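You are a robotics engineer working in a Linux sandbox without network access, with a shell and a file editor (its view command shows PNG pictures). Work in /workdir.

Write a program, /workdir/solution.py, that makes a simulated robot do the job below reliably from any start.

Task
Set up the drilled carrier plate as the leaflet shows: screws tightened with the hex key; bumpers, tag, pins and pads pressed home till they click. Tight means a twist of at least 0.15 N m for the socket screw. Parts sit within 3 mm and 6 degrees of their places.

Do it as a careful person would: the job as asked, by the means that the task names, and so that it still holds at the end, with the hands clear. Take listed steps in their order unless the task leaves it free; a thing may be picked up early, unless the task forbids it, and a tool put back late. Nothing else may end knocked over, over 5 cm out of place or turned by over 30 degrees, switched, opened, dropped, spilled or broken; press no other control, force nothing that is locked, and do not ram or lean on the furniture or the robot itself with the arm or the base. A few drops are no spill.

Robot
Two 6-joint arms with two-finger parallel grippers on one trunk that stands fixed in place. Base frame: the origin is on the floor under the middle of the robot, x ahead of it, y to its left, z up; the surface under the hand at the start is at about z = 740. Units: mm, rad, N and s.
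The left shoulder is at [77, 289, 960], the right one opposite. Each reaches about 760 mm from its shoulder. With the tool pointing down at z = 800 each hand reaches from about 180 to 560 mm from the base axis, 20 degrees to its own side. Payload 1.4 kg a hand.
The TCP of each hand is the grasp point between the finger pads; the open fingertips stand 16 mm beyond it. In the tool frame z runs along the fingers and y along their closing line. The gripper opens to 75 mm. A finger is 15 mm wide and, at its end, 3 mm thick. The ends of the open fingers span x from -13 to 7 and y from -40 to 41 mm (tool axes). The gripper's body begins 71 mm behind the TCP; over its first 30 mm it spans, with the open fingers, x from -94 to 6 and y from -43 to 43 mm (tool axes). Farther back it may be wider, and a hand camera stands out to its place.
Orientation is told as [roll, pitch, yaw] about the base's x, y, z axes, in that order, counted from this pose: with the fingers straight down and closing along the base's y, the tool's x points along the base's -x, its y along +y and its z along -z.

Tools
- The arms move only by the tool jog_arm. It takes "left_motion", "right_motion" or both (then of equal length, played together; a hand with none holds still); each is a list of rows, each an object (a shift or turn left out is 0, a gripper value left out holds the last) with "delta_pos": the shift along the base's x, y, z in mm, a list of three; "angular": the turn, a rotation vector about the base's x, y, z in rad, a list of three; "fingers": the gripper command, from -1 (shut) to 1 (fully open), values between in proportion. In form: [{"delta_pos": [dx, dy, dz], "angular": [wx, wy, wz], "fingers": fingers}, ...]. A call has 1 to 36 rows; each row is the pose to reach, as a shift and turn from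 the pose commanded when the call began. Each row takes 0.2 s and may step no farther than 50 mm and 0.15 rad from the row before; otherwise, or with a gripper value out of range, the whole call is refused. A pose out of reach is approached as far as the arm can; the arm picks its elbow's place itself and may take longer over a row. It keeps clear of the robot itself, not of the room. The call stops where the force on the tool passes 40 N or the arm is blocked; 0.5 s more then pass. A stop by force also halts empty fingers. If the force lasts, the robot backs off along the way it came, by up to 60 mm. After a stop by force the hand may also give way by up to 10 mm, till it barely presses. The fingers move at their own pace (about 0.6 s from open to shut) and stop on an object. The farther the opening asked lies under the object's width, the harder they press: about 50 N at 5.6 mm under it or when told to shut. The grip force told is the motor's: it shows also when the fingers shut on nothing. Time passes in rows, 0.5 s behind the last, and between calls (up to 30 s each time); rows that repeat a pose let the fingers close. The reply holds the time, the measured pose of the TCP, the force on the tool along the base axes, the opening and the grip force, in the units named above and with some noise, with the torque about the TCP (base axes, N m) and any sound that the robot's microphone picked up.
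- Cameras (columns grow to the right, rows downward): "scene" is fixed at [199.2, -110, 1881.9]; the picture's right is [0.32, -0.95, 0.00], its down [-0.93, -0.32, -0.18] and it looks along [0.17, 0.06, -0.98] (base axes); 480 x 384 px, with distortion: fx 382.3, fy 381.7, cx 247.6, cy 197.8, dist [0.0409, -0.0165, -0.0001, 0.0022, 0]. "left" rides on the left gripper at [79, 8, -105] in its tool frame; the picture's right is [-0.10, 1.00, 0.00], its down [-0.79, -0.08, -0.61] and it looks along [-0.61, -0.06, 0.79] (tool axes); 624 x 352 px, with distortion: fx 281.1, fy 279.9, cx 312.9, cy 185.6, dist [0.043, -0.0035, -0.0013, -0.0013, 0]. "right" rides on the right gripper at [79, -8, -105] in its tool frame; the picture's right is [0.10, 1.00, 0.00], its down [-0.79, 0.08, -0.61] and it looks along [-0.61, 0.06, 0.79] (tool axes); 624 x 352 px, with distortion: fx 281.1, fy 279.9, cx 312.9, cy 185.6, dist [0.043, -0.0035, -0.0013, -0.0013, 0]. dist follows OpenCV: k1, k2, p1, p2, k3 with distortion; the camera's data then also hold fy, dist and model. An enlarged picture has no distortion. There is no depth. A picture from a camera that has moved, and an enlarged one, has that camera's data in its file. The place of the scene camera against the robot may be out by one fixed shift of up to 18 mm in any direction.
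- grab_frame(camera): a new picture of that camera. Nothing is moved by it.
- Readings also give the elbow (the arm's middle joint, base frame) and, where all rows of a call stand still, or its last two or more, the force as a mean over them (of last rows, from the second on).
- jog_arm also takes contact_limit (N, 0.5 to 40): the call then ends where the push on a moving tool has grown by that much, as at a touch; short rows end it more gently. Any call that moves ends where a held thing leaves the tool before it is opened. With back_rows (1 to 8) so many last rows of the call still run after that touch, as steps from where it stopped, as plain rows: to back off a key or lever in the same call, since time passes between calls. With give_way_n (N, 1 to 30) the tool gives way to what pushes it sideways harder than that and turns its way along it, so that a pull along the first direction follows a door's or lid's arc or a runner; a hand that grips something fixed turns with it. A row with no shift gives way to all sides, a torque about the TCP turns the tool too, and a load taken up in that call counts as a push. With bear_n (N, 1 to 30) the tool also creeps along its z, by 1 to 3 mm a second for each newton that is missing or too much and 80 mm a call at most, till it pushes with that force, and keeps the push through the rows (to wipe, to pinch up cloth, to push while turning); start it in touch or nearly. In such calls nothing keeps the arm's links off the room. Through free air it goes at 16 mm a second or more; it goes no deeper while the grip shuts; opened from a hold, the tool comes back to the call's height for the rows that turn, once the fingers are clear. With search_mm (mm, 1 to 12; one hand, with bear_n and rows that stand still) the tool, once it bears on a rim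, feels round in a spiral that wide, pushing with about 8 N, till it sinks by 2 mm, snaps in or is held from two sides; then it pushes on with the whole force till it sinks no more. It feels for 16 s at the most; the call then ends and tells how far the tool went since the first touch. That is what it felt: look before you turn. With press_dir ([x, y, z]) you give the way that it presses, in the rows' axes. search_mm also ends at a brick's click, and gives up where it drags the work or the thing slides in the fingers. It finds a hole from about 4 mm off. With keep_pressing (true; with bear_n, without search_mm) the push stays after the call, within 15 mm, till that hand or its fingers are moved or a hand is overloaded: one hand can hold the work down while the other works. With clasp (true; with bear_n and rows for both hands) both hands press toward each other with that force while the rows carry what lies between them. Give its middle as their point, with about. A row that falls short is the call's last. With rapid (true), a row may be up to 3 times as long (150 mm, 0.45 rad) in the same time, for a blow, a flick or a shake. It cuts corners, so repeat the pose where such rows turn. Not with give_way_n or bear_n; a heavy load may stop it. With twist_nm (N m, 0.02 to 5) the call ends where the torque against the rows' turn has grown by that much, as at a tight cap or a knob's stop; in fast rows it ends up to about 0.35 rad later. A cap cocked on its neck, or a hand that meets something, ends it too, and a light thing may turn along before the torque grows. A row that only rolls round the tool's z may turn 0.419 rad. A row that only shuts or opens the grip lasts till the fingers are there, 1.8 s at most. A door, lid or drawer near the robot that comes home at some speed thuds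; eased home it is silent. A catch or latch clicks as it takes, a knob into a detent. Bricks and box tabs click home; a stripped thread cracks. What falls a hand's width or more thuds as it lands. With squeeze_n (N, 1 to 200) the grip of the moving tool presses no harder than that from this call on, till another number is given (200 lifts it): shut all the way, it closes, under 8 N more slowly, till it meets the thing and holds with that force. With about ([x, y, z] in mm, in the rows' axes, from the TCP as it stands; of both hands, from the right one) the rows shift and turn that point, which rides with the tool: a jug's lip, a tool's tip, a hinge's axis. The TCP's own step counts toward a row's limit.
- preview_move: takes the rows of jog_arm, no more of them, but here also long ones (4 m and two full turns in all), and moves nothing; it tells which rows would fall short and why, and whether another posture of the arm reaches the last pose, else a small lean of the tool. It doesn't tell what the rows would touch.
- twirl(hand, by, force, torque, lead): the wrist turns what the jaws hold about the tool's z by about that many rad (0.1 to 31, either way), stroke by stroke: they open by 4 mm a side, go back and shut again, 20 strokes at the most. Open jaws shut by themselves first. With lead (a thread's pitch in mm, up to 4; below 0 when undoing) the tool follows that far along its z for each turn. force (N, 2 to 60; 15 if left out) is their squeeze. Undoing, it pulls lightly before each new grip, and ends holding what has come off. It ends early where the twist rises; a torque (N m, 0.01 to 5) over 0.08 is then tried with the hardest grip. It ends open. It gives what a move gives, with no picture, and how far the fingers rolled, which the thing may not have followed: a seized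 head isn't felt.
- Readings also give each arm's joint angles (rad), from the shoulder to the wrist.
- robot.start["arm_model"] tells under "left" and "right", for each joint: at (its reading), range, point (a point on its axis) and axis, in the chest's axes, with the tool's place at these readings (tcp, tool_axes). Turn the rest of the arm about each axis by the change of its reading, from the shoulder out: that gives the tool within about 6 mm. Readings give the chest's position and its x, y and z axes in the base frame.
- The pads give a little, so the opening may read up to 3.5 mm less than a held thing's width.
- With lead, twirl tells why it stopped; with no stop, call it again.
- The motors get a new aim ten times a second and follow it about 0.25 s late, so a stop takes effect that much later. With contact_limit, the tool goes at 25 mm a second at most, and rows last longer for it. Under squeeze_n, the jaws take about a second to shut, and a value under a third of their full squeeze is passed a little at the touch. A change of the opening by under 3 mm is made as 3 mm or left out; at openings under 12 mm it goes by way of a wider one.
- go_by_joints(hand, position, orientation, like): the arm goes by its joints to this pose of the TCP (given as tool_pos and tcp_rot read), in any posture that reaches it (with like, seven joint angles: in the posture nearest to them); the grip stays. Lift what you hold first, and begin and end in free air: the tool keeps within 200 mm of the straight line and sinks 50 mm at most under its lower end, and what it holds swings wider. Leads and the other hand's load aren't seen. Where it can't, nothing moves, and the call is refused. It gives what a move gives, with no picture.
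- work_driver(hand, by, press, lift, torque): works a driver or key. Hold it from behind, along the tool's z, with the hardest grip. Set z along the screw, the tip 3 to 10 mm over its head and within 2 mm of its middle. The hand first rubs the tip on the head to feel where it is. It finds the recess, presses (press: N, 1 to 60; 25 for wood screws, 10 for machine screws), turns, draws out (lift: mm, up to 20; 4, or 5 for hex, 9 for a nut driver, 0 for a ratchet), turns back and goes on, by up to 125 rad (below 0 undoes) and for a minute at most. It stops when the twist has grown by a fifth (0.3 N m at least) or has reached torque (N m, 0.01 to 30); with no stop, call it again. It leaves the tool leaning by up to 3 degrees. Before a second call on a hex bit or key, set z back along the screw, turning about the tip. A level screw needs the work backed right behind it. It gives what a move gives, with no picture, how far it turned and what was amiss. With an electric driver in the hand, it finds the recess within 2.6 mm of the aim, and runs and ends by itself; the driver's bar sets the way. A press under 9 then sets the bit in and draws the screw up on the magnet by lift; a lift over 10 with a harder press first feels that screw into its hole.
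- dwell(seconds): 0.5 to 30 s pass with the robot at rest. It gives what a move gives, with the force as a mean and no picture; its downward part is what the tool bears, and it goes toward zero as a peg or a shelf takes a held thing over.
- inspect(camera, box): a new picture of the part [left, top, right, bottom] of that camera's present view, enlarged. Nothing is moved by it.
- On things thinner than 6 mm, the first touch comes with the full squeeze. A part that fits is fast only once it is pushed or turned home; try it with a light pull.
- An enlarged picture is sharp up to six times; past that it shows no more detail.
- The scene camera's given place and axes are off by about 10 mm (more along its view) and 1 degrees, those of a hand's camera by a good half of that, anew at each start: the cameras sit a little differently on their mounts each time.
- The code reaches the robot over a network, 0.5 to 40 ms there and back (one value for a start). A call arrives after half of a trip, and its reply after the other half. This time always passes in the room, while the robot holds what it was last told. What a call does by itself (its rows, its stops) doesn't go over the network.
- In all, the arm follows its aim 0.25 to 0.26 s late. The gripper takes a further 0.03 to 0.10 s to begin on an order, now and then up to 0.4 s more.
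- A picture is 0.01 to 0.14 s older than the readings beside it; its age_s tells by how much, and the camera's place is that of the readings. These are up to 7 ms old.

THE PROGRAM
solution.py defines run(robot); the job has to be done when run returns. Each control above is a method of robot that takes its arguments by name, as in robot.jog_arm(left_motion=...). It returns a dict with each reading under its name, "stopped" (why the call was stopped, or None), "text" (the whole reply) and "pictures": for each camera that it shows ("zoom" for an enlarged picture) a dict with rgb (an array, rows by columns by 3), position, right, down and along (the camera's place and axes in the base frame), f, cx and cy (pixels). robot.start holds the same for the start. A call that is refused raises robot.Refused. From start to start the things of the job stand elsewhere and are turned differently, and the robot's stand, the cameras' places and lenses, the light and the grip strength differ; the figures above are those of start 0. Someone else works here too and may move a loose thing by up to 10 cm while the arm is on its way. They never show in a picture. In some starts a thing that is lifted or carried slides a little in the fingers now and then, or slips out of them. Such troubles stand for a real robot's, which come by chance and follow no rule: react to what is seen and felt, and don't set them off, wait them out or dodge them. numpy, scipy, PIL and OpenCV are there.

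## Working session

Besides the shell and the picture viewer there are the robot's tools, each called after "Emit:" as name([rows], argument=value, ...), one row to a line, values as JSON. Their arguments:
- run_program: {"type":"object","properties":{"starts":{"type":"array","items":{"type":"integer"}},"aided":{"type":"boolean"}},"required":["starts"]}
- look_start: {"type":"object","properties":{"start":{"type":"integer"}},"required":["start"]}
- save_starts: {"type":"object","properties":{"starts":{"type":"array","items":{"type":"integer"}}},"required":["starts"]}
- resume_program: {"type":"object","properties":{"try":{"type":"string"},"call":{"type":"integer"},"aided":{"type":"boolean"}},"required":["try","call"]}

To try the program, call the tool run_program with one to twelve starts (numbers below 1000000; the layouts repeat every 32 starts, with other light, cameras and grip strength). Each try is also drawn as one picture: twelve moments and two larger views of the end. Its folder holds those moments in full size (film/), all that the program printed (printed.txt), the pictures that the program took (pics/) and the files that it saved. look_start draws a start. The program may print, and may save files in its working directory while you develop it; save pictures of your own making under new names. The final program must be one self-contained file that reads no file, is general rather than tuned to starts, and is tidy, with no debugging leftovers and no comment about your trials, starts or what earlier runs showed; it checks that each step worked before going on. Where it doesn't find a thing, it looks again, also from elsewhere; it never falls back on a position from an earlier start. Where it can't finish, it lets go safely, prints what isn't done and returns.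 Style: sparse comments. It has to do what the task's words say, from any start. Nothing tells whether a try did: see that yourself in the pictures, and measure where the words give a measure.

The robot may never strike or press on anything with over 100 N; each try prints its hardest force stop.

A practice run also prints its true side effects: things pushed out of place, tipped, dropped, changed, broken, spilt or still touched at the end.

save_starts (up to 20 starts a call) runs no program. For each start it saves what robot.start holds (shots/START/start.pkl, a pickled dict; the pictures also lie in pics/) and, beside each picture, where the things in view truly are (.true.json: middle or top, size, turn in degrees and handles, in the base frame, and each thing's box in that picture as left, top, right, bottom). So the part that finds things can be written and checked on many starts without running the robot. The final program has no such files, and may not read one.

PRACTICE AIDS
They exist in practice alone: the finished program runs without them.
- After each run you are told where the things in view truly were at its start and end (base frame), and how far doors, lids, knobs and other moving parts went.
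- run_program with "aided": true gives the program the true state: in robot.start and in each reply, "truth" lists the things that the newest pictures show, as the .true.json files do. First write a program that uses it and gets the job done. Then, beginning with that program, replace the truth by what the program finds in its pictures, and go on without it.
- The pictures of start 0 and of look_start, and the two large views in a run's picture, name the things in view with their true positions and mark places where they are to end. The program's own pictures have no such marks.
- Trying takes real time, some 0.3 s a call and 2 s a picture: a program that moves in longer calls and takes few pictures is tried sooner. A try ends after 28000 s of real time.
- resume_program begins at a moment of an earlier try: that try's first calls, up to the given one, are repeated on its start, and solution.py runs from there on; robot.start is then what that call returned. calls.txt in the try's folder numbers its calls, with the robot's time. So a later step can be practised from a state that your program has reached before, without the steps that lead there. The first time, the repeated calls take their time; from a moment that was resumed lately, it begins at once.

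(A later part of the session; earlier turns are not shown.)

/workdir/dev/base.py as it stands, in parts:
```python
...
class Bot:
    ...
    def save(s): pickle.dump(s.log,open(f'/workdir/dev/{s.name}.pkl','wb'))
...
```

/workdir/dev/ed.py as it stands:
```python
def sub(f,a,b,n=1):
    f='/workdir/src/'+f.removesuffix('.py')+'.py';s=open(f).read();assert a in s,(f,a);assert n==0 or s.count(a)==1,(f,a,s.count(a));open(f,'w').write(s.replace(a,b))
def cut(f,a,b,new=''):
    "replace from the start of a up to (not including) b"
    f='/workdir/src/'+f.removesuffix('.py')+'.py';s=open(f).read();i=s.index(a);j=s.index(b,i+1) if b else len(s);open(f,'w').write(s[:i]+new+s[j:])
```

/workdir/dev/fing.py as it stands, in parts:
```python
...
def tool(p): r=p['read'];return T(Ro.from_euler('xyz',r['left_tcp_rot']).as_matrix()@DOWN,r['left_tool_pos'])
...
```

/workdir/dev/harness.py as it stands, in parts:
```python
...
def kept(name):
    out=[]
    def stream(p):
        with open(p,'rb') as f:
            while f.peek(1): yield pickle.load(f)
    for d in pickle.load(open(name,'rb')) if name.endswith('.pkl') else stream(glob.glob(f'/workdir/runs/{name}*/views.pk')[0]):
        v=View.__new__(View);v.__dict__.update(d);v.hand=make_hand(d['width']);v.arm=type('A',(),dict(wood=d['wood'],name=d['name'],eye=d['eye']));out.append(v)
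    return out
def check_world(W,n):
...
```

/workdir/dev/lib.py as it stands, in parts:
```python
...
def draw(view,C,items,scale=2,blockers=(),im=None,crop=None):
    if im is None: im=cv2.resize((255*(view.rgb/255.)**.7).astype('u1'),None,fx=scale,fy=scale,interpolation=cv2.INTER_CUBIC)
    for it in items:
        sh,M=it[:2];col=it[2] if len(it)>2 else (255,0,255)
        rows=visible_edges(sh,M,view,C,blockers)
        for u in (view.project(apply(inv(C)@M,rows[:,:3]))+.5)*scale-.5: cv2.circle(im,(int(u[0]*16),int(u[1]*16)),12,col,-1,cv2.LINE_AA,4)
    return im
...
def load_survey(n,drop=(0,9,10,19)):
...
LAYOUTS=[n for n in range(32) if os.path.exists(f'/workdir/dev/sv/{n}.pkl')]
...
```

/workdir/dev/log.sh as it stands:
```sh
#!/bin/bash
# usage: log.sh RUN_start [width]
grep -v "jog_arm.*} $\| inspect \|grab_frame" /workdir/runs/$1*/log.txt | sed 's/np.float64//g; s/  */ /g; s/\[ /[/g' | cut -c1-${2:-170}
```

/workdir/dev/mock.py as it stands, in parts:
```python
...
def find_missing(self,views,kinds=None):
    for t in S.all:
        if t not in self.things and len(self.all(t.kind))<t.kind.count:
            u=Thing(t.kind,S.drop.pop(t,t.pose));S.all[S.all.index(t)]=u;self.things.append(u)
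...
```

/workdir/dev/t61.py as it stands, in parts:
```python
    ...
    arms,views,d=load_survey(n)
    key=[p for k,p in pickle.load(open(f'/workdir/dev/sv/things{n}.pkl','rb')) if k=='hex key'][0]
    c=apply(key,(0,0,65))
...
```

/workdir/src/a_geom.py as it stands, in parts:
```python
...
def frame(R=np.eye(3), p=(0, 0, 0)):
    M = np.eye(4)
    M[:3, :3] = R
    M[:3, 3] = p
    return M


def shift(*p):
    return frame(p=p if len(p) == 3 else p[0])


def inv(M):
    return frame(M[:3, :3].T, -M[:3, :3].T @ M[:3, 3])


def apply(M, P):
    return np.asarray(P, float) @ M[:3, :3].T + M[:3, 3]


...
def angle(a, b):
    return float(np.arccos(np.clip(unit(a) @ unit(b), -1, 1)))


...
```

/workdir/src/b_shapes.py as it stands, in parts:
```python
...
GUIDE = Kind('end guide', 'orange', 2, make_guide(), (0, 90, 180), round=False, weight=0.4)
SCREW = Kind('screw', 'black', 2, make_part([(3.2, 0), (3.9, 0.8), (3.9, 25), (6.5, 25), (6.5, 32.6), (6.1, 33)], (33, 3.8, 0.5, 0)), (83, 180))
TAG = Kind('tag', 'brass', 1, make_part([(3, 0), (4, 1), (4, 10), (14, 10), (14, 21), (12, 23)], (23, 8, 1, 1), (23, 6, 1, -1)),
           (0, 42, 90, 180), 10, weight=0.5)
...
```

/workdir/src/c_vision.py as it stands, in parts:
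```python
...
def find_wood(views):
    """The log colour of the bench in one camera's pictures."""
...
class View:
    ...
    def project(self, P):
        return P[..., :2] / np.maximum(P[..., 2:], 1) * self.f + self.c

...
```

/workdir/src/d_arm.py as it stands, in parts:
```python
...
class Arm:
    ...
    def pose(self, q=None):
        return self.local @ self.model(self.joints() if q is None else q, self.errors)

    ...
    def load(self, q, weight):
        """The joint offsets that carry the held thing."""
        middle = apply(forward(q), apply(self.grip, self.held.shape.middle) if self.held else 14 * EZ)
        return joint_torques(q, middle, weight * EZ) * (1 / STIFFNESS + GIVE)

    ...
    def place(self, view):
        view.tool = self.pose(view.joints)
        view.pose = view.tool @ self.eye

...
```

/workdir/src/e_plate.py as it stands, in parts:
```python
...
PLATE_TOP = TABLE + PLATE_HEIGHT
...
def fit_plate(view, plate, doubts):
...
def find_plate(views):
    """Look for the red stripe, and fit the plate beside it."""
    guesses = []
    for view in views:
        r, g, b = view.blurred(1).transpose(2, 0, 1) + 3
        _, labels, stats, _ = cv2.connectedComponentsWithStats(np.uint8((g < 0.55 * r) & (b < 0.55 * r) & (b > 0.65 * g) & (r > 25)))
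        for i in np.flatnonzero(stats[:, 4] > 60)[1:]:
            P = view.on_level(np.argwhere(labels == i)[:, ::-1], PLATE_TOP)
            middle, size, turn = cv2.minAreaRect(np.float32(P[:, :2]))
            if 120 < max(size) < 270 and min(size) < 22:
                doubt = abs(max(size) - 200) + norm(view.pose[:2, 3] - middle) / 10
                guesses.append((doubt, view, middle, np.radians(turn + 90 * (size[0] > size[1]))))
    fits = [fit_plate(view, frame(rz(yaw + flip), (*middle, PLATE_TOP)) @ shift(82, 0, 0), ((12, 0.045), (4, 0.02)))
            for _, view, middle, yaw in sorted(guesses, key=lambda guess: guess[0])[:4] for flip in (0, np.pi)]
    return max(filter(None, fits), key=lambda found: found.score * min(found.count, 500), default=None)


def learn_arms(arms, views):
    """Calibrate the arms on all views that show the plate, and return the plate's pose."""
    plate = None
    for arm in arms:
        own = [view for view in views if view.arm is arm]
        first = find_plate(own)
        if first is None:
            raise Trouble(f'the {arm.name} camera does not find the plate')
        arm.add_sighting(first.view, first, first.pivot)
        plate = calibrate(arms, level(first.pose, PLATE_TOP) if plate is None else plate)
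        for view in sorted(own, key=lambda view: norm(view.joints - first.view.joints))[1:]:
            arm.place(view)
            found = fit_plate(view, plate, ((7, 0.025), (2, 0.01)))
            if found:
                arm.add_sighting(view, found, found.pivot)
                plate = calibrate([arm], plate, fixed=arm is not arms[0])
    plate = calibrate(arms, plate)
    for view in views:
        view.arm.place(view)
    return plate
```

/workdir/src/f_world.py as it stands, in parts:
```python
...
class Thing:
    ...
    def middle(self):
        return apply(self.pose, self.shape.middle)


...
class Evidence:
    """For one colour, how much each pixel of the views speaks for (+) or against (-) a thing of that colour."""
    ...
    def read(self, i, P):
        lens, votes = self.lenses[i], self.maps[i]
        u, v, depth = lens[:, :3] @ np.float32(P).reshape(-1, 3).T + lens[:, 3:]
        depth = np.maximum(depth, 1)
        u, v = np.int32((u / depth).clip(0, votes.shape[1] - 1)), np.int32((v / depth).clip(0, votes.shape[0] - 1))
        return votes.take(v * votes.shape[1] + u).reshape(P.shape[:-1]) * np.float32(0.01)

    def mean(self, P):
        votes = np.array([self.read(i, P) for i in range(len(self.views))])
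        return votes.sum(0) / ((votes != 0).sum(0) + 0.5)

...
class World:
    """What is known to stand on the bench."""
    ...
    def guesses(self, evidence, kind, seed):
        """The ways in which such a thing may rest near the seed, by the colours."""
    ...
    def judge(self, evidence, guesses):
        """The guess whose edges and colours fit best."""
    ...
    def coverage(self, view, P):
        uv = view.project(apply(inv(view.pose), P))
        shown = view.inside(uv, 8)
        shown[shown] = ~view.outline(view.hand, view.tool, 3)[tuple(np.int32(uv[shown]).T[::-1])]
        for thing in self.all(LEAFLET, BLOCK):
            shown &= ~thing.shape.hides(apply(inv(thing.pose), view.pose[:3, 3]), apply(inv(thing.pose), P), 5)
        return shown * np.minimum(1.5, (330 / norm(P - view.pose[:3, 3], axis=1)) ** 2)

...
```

```bash
cd /workdir/dev; export OMP_NUM_THREADS=1 OPENBLAS_NUM_THREADS=1; cat ed.py; cat > e1.py <<'E'
from ed import *
sub('b_shapes.py',"(33, 3.8, 0.5, 0)), (83, 180))","(33, 3.8, 0.5, 0)),\n             (83, 0, 180), 13)")
cut('e_plate.py',"            if 120 < max(size)","def learn_arms",'''            if 50 < max(size) < 270 and min(size) < 22:
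                stripe, hidden = frame(rz(np.radians(turn + 90 * (size[0] > size[1]))), (*middle, PLATE_TOP)), max(200 - max(size), 0)
                guesses += [(abs(max(size) - 200) + norm(view.pose[:2, 3] - middle) / 10, view, stripe @ shift(0, along, 0))
                            for along in ((-hidden / 2, hidden / 2) if hidden > 20 else (0,))]
    fits = []
    for _, view, stripe in sorted(guesses, key=lambda guess: guess[0])[:24]:
        fits += filter(None, (fit_plate(view, stripe @ frame(rz(flip)) @ shift(82, 0, 0), ((12, 0.045), (4, 0.02))) for flip in (0, np.pi)))
        if len(fits) > 2:
            break
    return max(fits, key=lambda found: found.score * min(found.count, 500), default=None)


''')
E
python e1.py; sed -n '/^def find_plate/,/^def learn/p' ../src/e_plate.py | tail -14; ls t[2-4]*.py; grep -l "things{n}.pkl','wb'" *.py
```

```text
def sub(f,a,b,n=1):
    f='/workdir/src/'+f.removesuffix('.py')+'.py';s=open(f).read();assert a in s,(f,a);assert n==0 or s.count(a)==1,(f,a,s.count(a));open(f,'w').write(s.replace(a,b))
def cut(f,a,b,new=''):
    "replace from the start of a up to (not including) b"
    f='/workdir/src/'+f.removesuffix('.py')+'.py';s=open(f).read();i=s.index(a);j=s.index(b,i+1) if b else len(s);open(f,'w').write(s[:i]+new+s[j:])
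            middle, size, turn = cv2.minAreaRect(np.float32(P[:, :2]))
            if 50 < max(size) < 270 and min(size) < 22:
                stripe, hidden = frame(rz(np.radians(turn + 90 * (size[0] > size[1]))), (*middle, PLATE_TOP)), max(200 - max(size), 0)
                guesses += [(abs(max(size) - 200) + norm(view.pose[:2, 3] - middle) / 10, view, stripe @ shift(0, along, 0))
                            for along in ((-hidden / 2, hidden / 2) if hidden > 20 else (0,))]
    fits = []
    for _, view, stripe in sorted(guesses, key=lambda guess: guess[0])[:24]:
        fits += filter(None, (fit_plate(view, stripe @ frame(rz(flip)) @ shift(82, 0, 0), ((12, 0.045), (4, 0.02))) for flip in (0, np.pi)))
        if len(fits) > 2:
            break
    return max(fits, key=lambda found: found.score * min(found.count, 500), default=None)


def learn_arms(arms, views):
t2.py
t20.py
t21.py
t22.py
t23.py
t24.py
t25.py
t26.py
t27.py
t28.py
t3.py
t30.py
t31.py
t4.py
t40.py
t41.py
t42.py
t27.py
```

```bash
cd /workdir/dev; export OMP_NUM_THREADS=1 OPENBLAS_NUM_THREADS=1; cat > t84.py <<'E'
from harness import *
from PIL import Image
for n in [int(a) for a in sys.argv[1:]]:
    t0=time.time();arms,views,d=load_survey(n)
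    for a in arms: a.wood=find_wood([v for v in views if v.arm is a])
    ok=[bool(find_plate([v for v in views if v.arm is a][:8])) for a in arms]
    W=World(d['plate'],views);W.find_missing(views)
    pickle.dump([(t.kind.name,t.pose) for t in W.things],open(f'sv/things{n}.pkl','wb'))
    print(n,ok,check_world(W,n),[(t.middle().round(),round(np.degrees(angle(t.pose[:3,2],EZ))),round(t.fill,2),round(t.edges,2)) for t in W.all(SCREW)],round(time.time()-t0),flush=True)
    ims=[]
    for t in (W.all(SCREW)*2)[:2]:
        c=t.middle();v=max(views,key=lambda v:W.coverage(v,c[None])[0]/norm(v.pose[:3,3]-c));u=v.project(apply(inv(v.pose),c))
        im=draw(v,v.pose,[(t.shape,t.pose)],3);im=cv2.getRectSubPix(im,(150,130),tuple((u+.5)*3-.5));cv2.putText(im,str(n),(2,14),0,.5,(255,255,0));ims.append(im)
    if ims: np.save(f'/tmp/sc{n}.npy',np.hstack(ims))
E
L=$(python -c "from lib import *;print(*LAYOUTS)"); A=$(echo $L | tr ' ' '\n' | awk 'NR%2'); B=$(echo $L | tr ' ' '\n' | awk 'NR%2==0'); python t84.py $A > /tmp/a.txt 2>&1 & python t84.py $B > /tmp/b.txt 2>&1; wait; cat /tmp/a.txt /tmp/b.txt | sed 's/np.float[0-9]*//g;s/array//g' | sort -n | cut -c1-220; python - <<'E'
import numpy as np,glob
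from PIL import Image
f=sorted(glob.glob('/tmp/sc*.npy'),key=lambda p:int(p[7:-4]));ims=[np.load(p) for p in f];ims+=[0*ims[0]]*(-len(ims)%5)
Image.fromarray(np.vstack([np.hstack(ims[i:i+5]) for i in range(0,len(ims),5)])).save('/workdir/v/a.png')
E
```

```text
Still running in the background as job /tmp/bash_jobs.1000/3e2896542106 (pid 8092).
```

View /workdir/v/a.png

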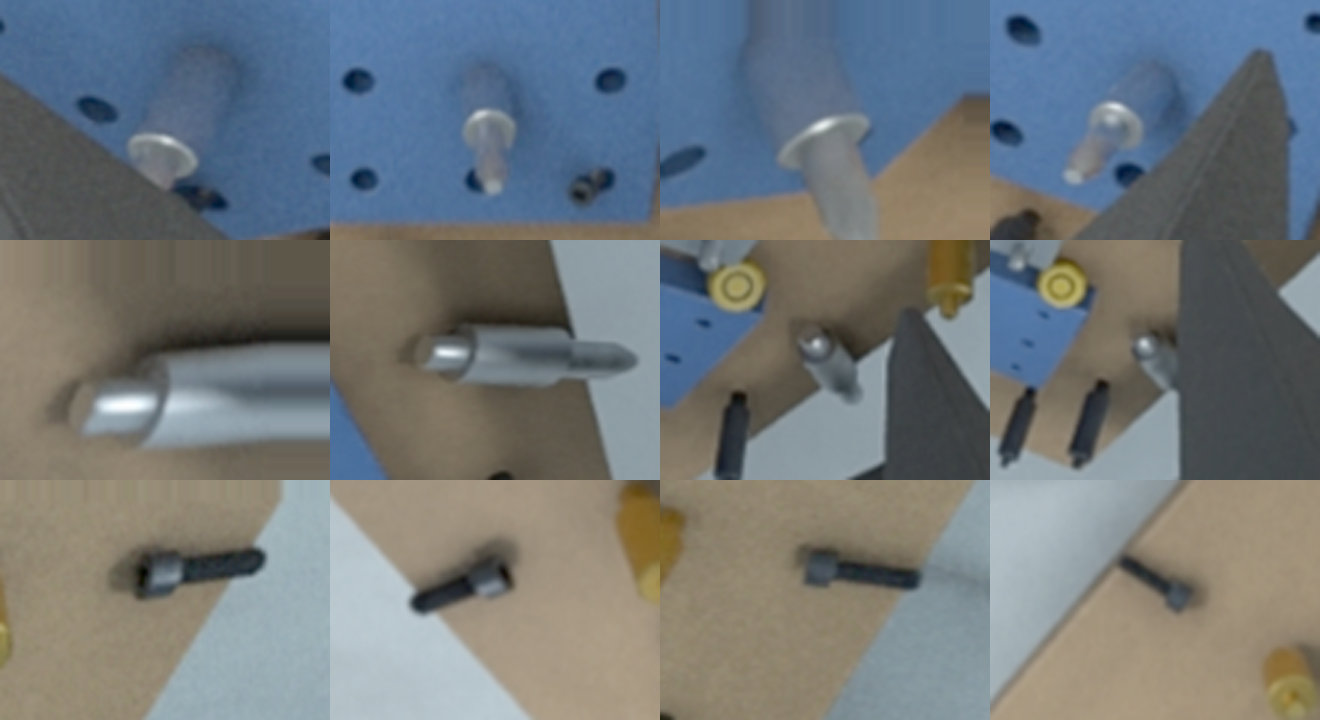

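```bash
cd /workdir/dev; export OMP_NUM_THREADS=1 OPENBLAS_NUM_THREADS=1; grep -A6 "^def inv" ../src/a_geom.py; cat > t85.py <<'E'
from harness import *
import itertools as it
for run,idx in (('026_start52',(28,33)),('026_start57',(41,)),('026_start37',None)):
    V=kept(run)
    if idx is None: idx=[i for i,v in enumerate(V) if v.info[:2]==('held','bumper')][:2]
    for i in idx:
        v=V[i];grip=inv(v.tool)@v.info[2];print(run,i,v.info[:2],v.width)
        sy=(v.width+1.1)/28
        for sx,y,sz in ((1,1,1),(1,sy,1),(sy**-.25,sy,1),(sy**-.5,sy,1),(sy**-.5,sy,sy**-.5),(sy**-1,sy,1)):
            mid=apply(grip,BUMPER.shape.middle);S=shift(mid)@np.diag([sx,y,sz,1])@shift(-mid)
            f=fit(BUMPER.shape,v.tool@S@grip,[(v,v.pose)],2*np.array([1,.4,1,.008,.04,.008]),v.tool@shift(0,0,8),lambda w:[(w.hand,w.tool,.8)],colour='black')
            print('  ',np.round([sx,y,sz],3),round(f.score,3),f.count,apply(inv(v.tool)@f.pose,BUMPER.shape.middle))
E
python t85.py; cat /tmp/a.txt /tmp/b.txt | wc -l
```

```text
def inv(M):
    return frame(M[:3, :3].T, -M[:3, :3].T @ M[:3, 3])


def apply(M, P):
    return np.asarray(P, float) @ M[:3, :3].T + M[:3, 3]

026_start52 28 ('held', 'bumper') 24.5
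   [1 1 1] 0.632 64 [-3.29 -0.45 14.01]
   [1.   0.91 1.  ] 0.736 60 [-1.86 -0.24 12.08]
   [1.02 0.91 1.  ] 0.733 62 [-2.79 -0.36 13.25]
   [1.05 0.91 1.  ] 0.718 62 [-3.69 -0.49 14.37]
   [1.05 0.91 1.05] 0.629 77 [-4.53 -0.61 15.52]
   [1.09 0.91 1.  ] 0.626 64 [-5.08 -0.72 16.08]
026_start52 33 ('held', 'bumper') 24.5
   [1 1 1] 0.645 69 [-3.22 -0.43 13.83]
   [1.   0.91 1.  ] 0.771 67 [-1.6  -0.19 11.7 ]
   [1.02 0.91 1.  ] 0.771 69 [-2.5  -0.34 12.86]
   [1.05 0.91 1.  ] 0.754 69 [-3.46 -0.5  14.09]
   [1.05 0.91 1.05] 0.665 85 [-4.48 -0.64 15.57]
   [1.09 0.91 1.  ] 0.669 72 [-5.09 -0.74 16.2 ]
026_start57 41 ('held', 'bumper') 25.0
   [1 1 1] 0.647 47 [-2.29  0.   10.58]
   [1.   0.93 1.  ] 0.746 46 [-2.    0.   10.84]
   [1.02 0.93 1.  ] 0.756 48 [-2.62 -0.01 11.51]
   [1.04 0.93 1.  ] 0.741 47 [-3.14 -0.01 11.96]
   [1.04 0.93 1.04] 0.596 61 [-3.24 -0.03 12.1 ]
   [1.07 0.93 1.  ] 0.653 49 [-2.98  0.02 10.9 ]
026_start37 10 ('held', 'bumper') 25.0
   [1 1 1] 0.583 77 [-0.02  0.07 16.99]
   [1.   0.93 1.  ] 0.812 68 [ 1.1   0.1  15.32]
   [1.02 0.93 1.  ] 0.823 70 [ 0.36  0.2  16.43]
   [1.04 0.93 1.  ] 0.809 72 [-0.38  0.3  17.54]
   [1.04 0.93 1.04] 0.719 89 [-0.86  0.39 18.41]
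   [1.07 0.93 1.  ] 0.737 72 [-1.84  0.47 19.74]
026_start37 11 ('held', 'bumper') 25.0
   [1 1 1] 0.539 77 [ 0.1   0.06 16.88]
   [1.   0.93 1.  ] 0.708 68 [ 1.13  0.08 15.33]
   [1.02 0.93 1.  ] 0.724 70 [ 0.42  0.18 16.39]
   [1.04 0.93 1.  ] 0.72 72 [-0.31  0.29 17.5 ]
   [1.04 0.93 1.04] 0.635 89 [-0.84  0.38 18.44]
   [1.07 0.93 1.  ] 0.655 72 [-1.74  0.45 19.64]
22
```

```bash
cd /workdir/dev; for s in 37 40 50 52 57; do echo -n "$s: "; bash log.sh 026_start$s 200 | awk '/^=====/{p=($0~/bumper/); if(p) printf " |%s%s", $2,$3} p&&/^closed/{printf " %s(%s)",$2,$4} p&&/^push 2 /{printf " p%s",$NF}'; echo; done; for s in 37 52; do echo -n "$s: "; bash log.sh 026_start$s 200 | awk '/^=====/{p=($0~/ pad /); if(p) printf " |%s", $2} p&&/^closed/{printf " %s(%s)",$2,$4}'; echo; done
```

```text
37:  |corner4 24.8(21.9) |corner4 p26.9 |corner2 24.8(21.1) p26.9 26.9(21.1) 26.6(21.3) 26.6(21.5) |corner3 24.8(21.2) |corner3 p26.9 |corner1 25.2(19.3) |corner1 25.2(21.4) 25.5(22.9) p26.6
40:  |corner4 24.9(20.6) p24.9 |corner3 24.4(21.5) p24.4 25.3(24.9) 26.6(22.2) |corner1 24.4(21.5) p26.6 |corner2 24.1(21.1) |corner2 p26.1 27.1(21.4) 26.8(22.8) 26.8(21.2)
50:  |corner4 24.9(21.9) p27.1 |corner2 24.8(21.7) p24.8 |corner1 24.4(21.4) p26.6 |corner3 24.8(23.8) 24.8(23.5) p26.8
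52:  |corner4 24.7(22.5) p24.3 |corner2 24.7(21.2) p26.6 |corner1 24.7(20.9) |corner1 p24.7 |corner3 26.6(22.5) |corner1 p26.6 |corner3 25.1(20.5) p25.1 p25.1 p25.1 p25.1
57:  |corner4 24.8(21.1) p24.5 |corner1 24.5(21.6) p24.5 25.6(25.4) 26.3(24.5) |corner2 24.5(24.5) p26.6 |corner3 |corner3 24.8(21.3) |corner3 24.8(22.5) 25.6(21.3) p26.6 |corner3 |corner3 26.3(25.4) |corner3 p26.3 |corner3 26.6(25.2) |corner3 p26.3
37:  |E 22.8(23.1) |D 22.8(21.0) |A 23.1(22.4) |C 22.8(21.8) 23.1(21.4)
52:  |E 23.2(21.5) |D 23.2(21.1) |A 23.2(21.7) |C 23.2(21.8)
```

```bash
cat /tmp/bash_jobs.1000/3e2896542106/stdout | sed 's/\[True, True\]//;s/  */ /g' | cut -c1-200
```

```text
0 ['MISS black post [414.0, 237.0, 776.0] 13', 'MISS black post [291.0, 165.0, 776.0] 11', 'MISS gold post [275.0, 302.0, 766.0] 14', 'MISS end guide [655.0, -388.0, 749.0] 15', 'MISS pad [597.0, -49.
2 ['MISS black post [378.0, 228.0, 776.0] 10', 'MISS black post [348.0, 35.0, 776.0] 14', 'MISS gold post [352.0, 172.0, 766.0] 9', 'MISS end guide [579.0, -262.0, 749.0] 15', 'MISS pad [485.0, -209.0
4 ['MISS black post [297.0, 173.0, 776.0] 14', 'MISS gold post [319.0, 55.0, 766.0] 16', 'MISS end guide [309.0, -135.0, 749.0] 9', 'MISS end guide [619.0, -240.0, 749.0] 16', 'MISS pad [489.0, -427.0
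5 ['MISS black post [382.0, 91.0, 776.0] 14', 'MISS black post [390.0, 339.0, 776.0] 8', 'MISS gold post [664.0, 476.0, 766.0] 18', 'MISS gold post [387.0, 249.0, 766.0] 9', 'MISS end guide [595.0, -3
6 ['MISS black post [342.0, 475.0, 776.0] 233', 'MISS black post [253.0, 222.0, 776.0] 13', 'MISS gold post [571.0, 260.0, 766.0] 13', 'MISS gold post [466.0, 361.0, 766.0] 11', 'MISS end guide [540.0
7 ['MISS black post [586.0, 387.0, 776.0] 11', 'MISS black post [331.0, 428.0, 776.0] 9', 'MISS end guide [570.0, -162.0, 749.0] 15', 'MISS pad [621.0, -222.0, 747.0] 16', 'MISS pad [327.0, 145.0, 747
8 ['MISS black post [413.0, 245.0, 776.0] 9', 'MISS black post [712.0, 87.0, 776.0] 19', 'MISS gold post [395.0, 119.0, 766.0] 15', 'MISS gold post [352.0, 261.0, 766.0] 10', 'MISS end guide [497.0, -
9 ['MISS black post [235.0, 396.0, 776.0] 18', 'MISS gold post [232.0, 147.0, 766.0] 18', 'MISS gold post [349.0, 503.0, 766.0] 12', 'MISS end guide [495.0, -137.0, 749.0] 14', 'MISS pad [216.0, -14.0
10 ['MISS gold post [422.0, 491.0, 750.0] 242', 'MISS end guide [525.0, -153.0, 749.0] 12', 'MISS end guide [546.0, -305.0, 749.0] 10', 'MISS pad [525.0, 49.0, 747.0] 442', 'MISS pad [452.0, -95.0, 74
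11 ['MISS black post [447.0, 449.0, 776.0] 10', 'MISS black post [518.0, 494.0, 776.0] 13', 'MISS gold post [404.0, 247.0, 766.0] 9', 'MISS gold post [620.0, 373.0, 766.0] 258', 'MISS end guide [704.0
12 ['MISS black post [297.0, 431.0, 776.0] 8', 'MISS black post [498.0, 394.0, 750.0] 10', 'MISS gold post [605.0, 199.0, 766.0] 13', 'MISS end guide [616.0, -341.0, 749.0] 16', 'MISS end guide [548.0
13 ['MISS black post [341.0, 437.0, 776.0] 8', 'MISS gold post [333.0, 123.0, 766.0] 15', 'MISS gold post [352.0, 39.0, 766.0] 14', 'MISS end guide [640.0, -129.0, 749.0] 19', 'MISS pad [568.0, -202.0
14 ['MISS black post [512.0, 442.0, 776.0] 11', 'MISS black post [349.0, 414.0, 776.0] 9', 'MISS gold post [335.0, 312.0, 766.0] 122', 'MISS pad [358.0, 57.0, 747.0] 241', 'MISS pad [722.0, -344.0, 74
15 ['MISS black post [377.0, 245.0, 776.0] 9', 'MISS black post [361.0, -11.0, 776.0] 17', 'MISS gold post [542.0, 536.0, 766.0] 14', 'MISS end guide [610.0, -106.0, 749.0] 18', 'MISS end guide [567.0
16 ['MISS black post [442.0, 264.0, 770.0] 19', 'MISS black post [621.0, 235.0, 776.0] 11', 'MISS gold post [585.0, 504.0, 766.0] 14', 'MISS end guide [683.0, 1.0, 749.0] 22', 'MISS end guide [682.0, 
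17 ['MISS black post [370.0, 190.0, 776.0] 9', 'MISS black post [512.0, 470.0, 776.0] 13', 'MISS gold post [442.0, 490.0, 766.0] 11', 'MISS gold post [348.0, -66.0, 766.0] 17', 'MISS end guide [575.0,
18 ['MISS black post [513.0, 357.0, 776.0] 12', 'MISS black post [464.0, 520.0, 776.0] 11', 'MISS gold post [458.0, 334.0, 766.0] 9', 'MISS gold post [221.0, 248.0, 766.0] 13', 'MISS end guide [620.0,
19 ['MISS black post [299.0, 367.0, 776.0] 9', 'MISS gold post [329.0, 236.0, 766.0] 11', 'MISS end guide [611.0, 1.0, 749.0] 18', 'MISS end guide [279.0, -108.0, 749.0] 8', 'MISS pad [548.0, -98.0, 7
20 ['MISS black post [471.0, 269.0, 767.0] 14', 'MISS gold post [403.0, 487.0, 766.0] 149', 'MISS end guide [661.0, -157.0, 749.0] 19', 'MISS end guide [535.0, -167.0, 749.0] 13', 'MISS pad [316.0, -6
21 ['MISS black post [504.0, 435.0, 776.0] 11', 'MISS black post [566.0, 284.0, 776.0] 14', 'MISS gold post [378.0, 220.0, 766.0] 10', 'MISS gold post [649.0, 121.0, 766.0] 15', 'MISS end guide [639.0
22 ['MISS black post [635.0, 140.0, 776.0] 16', 'MISS black post [659.0, 461.0, 776.0] 16', 'MISS gold post [359.0, 351.0, 766.0] 8', 'MISS end guide [341.0, -82.0, 749.0] 14', 'MISS end guide [660.0,
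23 ['MISS black post [518.0, 438.0, 776.0] 12', 'MISS black post [685.0, 311.0, 776.0] 16', 'MISS gold post [398.0, 392.0, 766.0] 10', 'MISS gold post [664.0, -4.0, 766.0] 16', 'MISS end guide [640.0,
24 ['MISS black post [657.0, 273.0, 776.0] 357', 'MISS black post [323.0, 378.0, 776.0] 9', 'MISS gold post [422.0, 502.0, 766.0] 13', 'MISS gold post [324.0, 93.0, 766.0] 14', 'MISS end guide [645.0,
25 ['MISS black post [590.0, 186.0, 776.0] 14', 'MISS black post [489.0, 384.0, 750.0] 27', 'MISS gold post [377.0, 470.0, 766.0] 11', 'MISS end guide [540.0, -210.0, 749.0] 13', 'MISS end guide [698.
26 ['MISS black post [349.0, 427.0, 776.0] 10', 'MISS gold post [363.0, 85.0, 766.0] 17', 'MISS gold post [337.0, 193.0, 766.0] 8', 'MISS end guide [524.0, -435.0, 749.0] 13', 'MISS end guide [770.0, 
27 ['MISS end guide [548.0, 133.0, 749.0] 14', 'MISS end guide [558.0, -43.0, 749.0] 17', 'MISS pad [256.0, 3.0, 747.0] 8', 'MISS pad [482.0, -127.0, 747.0] 13', 'MISS thin pin [363.0, 409.0, 792.0] 9
29 ['MISS black post [435.0, 463.0, 776.0] 13', 'MISS black post [547.0, 231.0, 776.0] 76', 'MISS gold post [257.0, 380.0, 766.0] 16', 'MISS end guide [557.0, -376.0, 749.0] 11', 'MISS pad [238.0, -23
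30 ['MISS black post [606.0, 92.0, 776.0] 12', 'MISS gold post [322.0, -1.0, 766.0] 16', 'MISS end guide [534.0, -204.0, 749.0] 14', 'MISS end guide [522.0, -272.0, 749.0] 12', 'MISS pad [660.0, -209.
31 ['MISS gold post [533.0, 420.0, 750.0] 52', 'MISS gold post [555.0, 373.0, 766.0] 11', 'MISS end guide [537.0, -256.0, 749.0] 16', 'MISS end guide [588.0, -57.0, 749.0] 20', 'MISS pad [534.0, -434.
```

View /workdir/v/a.png

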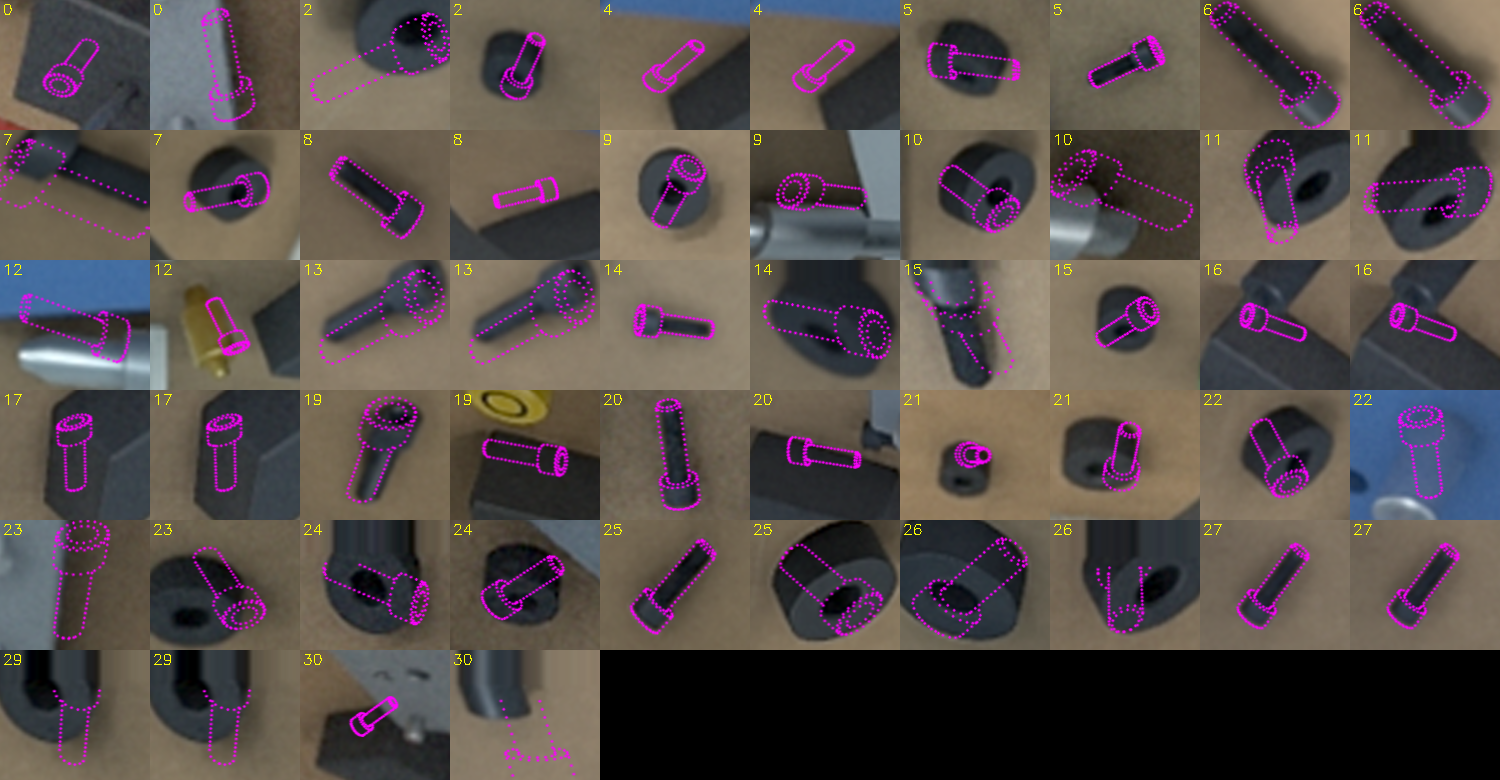

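```bash
cd /workdir/dev; export OMP_NUM_THREADS=1 OPENBLAS_NUM_THREADS=1; python - <<'E'
s=open('t84.py').read()
s=s.replace("""    ok=[bool(find_plate([v for v in views if v.arm is a][:8])) for a in arms]
    W=World(d['plate'],views)""","""    for a in arms: a.errors=0*a.errors
    for v in views: v.arm.place(v)
    ok='';d['plate']=learn_arms(arms,views);d['errors']=[a.errors for a in arms];pickle.dump(d,open(f'sv/{n}.pkl','wb'))
    W=World(d['plate'],views)""")
open('t84.py','w').write(s)
E
rm /tmp/sc*.npy; (python t84.py 21 > /tmp/c.txt 2>&1 &  python t84.py 9 >/tmp/d.txt 2>&1; wait); cat /tmp/c.txt /tmp/d.txt | sed 's/np.float[0-9]*//g;s/array//g' | cut -c1-400
```

```text
21  [] [(([385., 129., 744.]), 81, (0.68), 0.63), (([470., 325., 766.]), 83, (0.4), 0.16)] 53
9  ['MISS thick pin [210.0, 301.0, 752.0] 0', 'count thick pin 0'] [(([222., 275., 746.]), 83, (0.86), 0.31), (([406., 472., 746.]), 83, (0.34), 0.64)] 73
```

```bash
cd /workdir/dev; export OMP_NUM_THREADS=1 OPENBLAS_NUM_THREADS=1; cat > t86.py <<'E'
from harness import *
from PIL import Image
ims=[]
for n in (21,9):
    arms,views,d=load_survey(n)
    for a in arms: a.wood=find_wood([v for v in views if v.arm is a])
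    W=World(d['plate'],views);R=W.all(RACK)[0];ev=Evidence(W,views,'black',W.things)
    for x,y,r in RACK_HOLES:
        p=apply(R.pose,(x,y,20));m=[ev.mean(p[None]+(0,0,z))[0] for z in (5,10,16)]
        if max(m)>-.3:
            gs=W.guesses(ev,SCREW,p);print(n,p.round(),r,np.round(m,2),[(round(np.degrees(g.x[4])),round(g.gain),round(g.area),g.x[:3].round()) for g in gs]);b=W.judge(ev,gs);print('   ',b and (b.x,b.edges))
    c=R.middle()
    for v in sorted(views,key=lambda v:-W.coverage(v,c[None])[0]/norm(v.pose[:3,3]-c))[:3]:
        u=v.project(apply(inv(v.pose),c));im=cv2.getRectSubPix(v.rgb,(330,230),tuple(u));ims.append(cv2.resize((255*(im/255.)**.6).astype('u1'),None,fx=1.5,fy=1.5,interpolation=cv2.INTER_CUBIC))
Image.fromarray(np.vstack([np.hstack(ims[i:i+3]) for i in (0,3)])).save('/workdir/v/a.png')
E
python t86.py | sed 's/np.float[0-9]*//g;s/array//g'
```

```text
21 [466. 322. 760.] 7 [0.7  0.61 0.27] [(83, 590, 1491, ([470., 326., 766.])), (83, 370, 1565, ([468., 325., 766.])), (0, 568, 1582, ([465., 319., 763.])), (180, 678, 1682, ([465., 319., 776.])), (18, 718, 1495, ([463., 318., 772.]))]
    (([470.28, 326.38, 765.81,  -2.35,   1.45]), 0.16122353026944766)
21 [519. 375. 760.] 6.8 [ 0.38  0.33 -0.74] [(83, 637, 719, ([517., 425., 766.])), (83, 600, 678, ([522., 433., 766.]))]
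    (([517.38, 425.47, 765.81,   1.1 ,   1.45]), 0.15215371923708645)
9 [359. 331. 760.] 7 [ 0.01 -0.06 -0.28] []
    None
```

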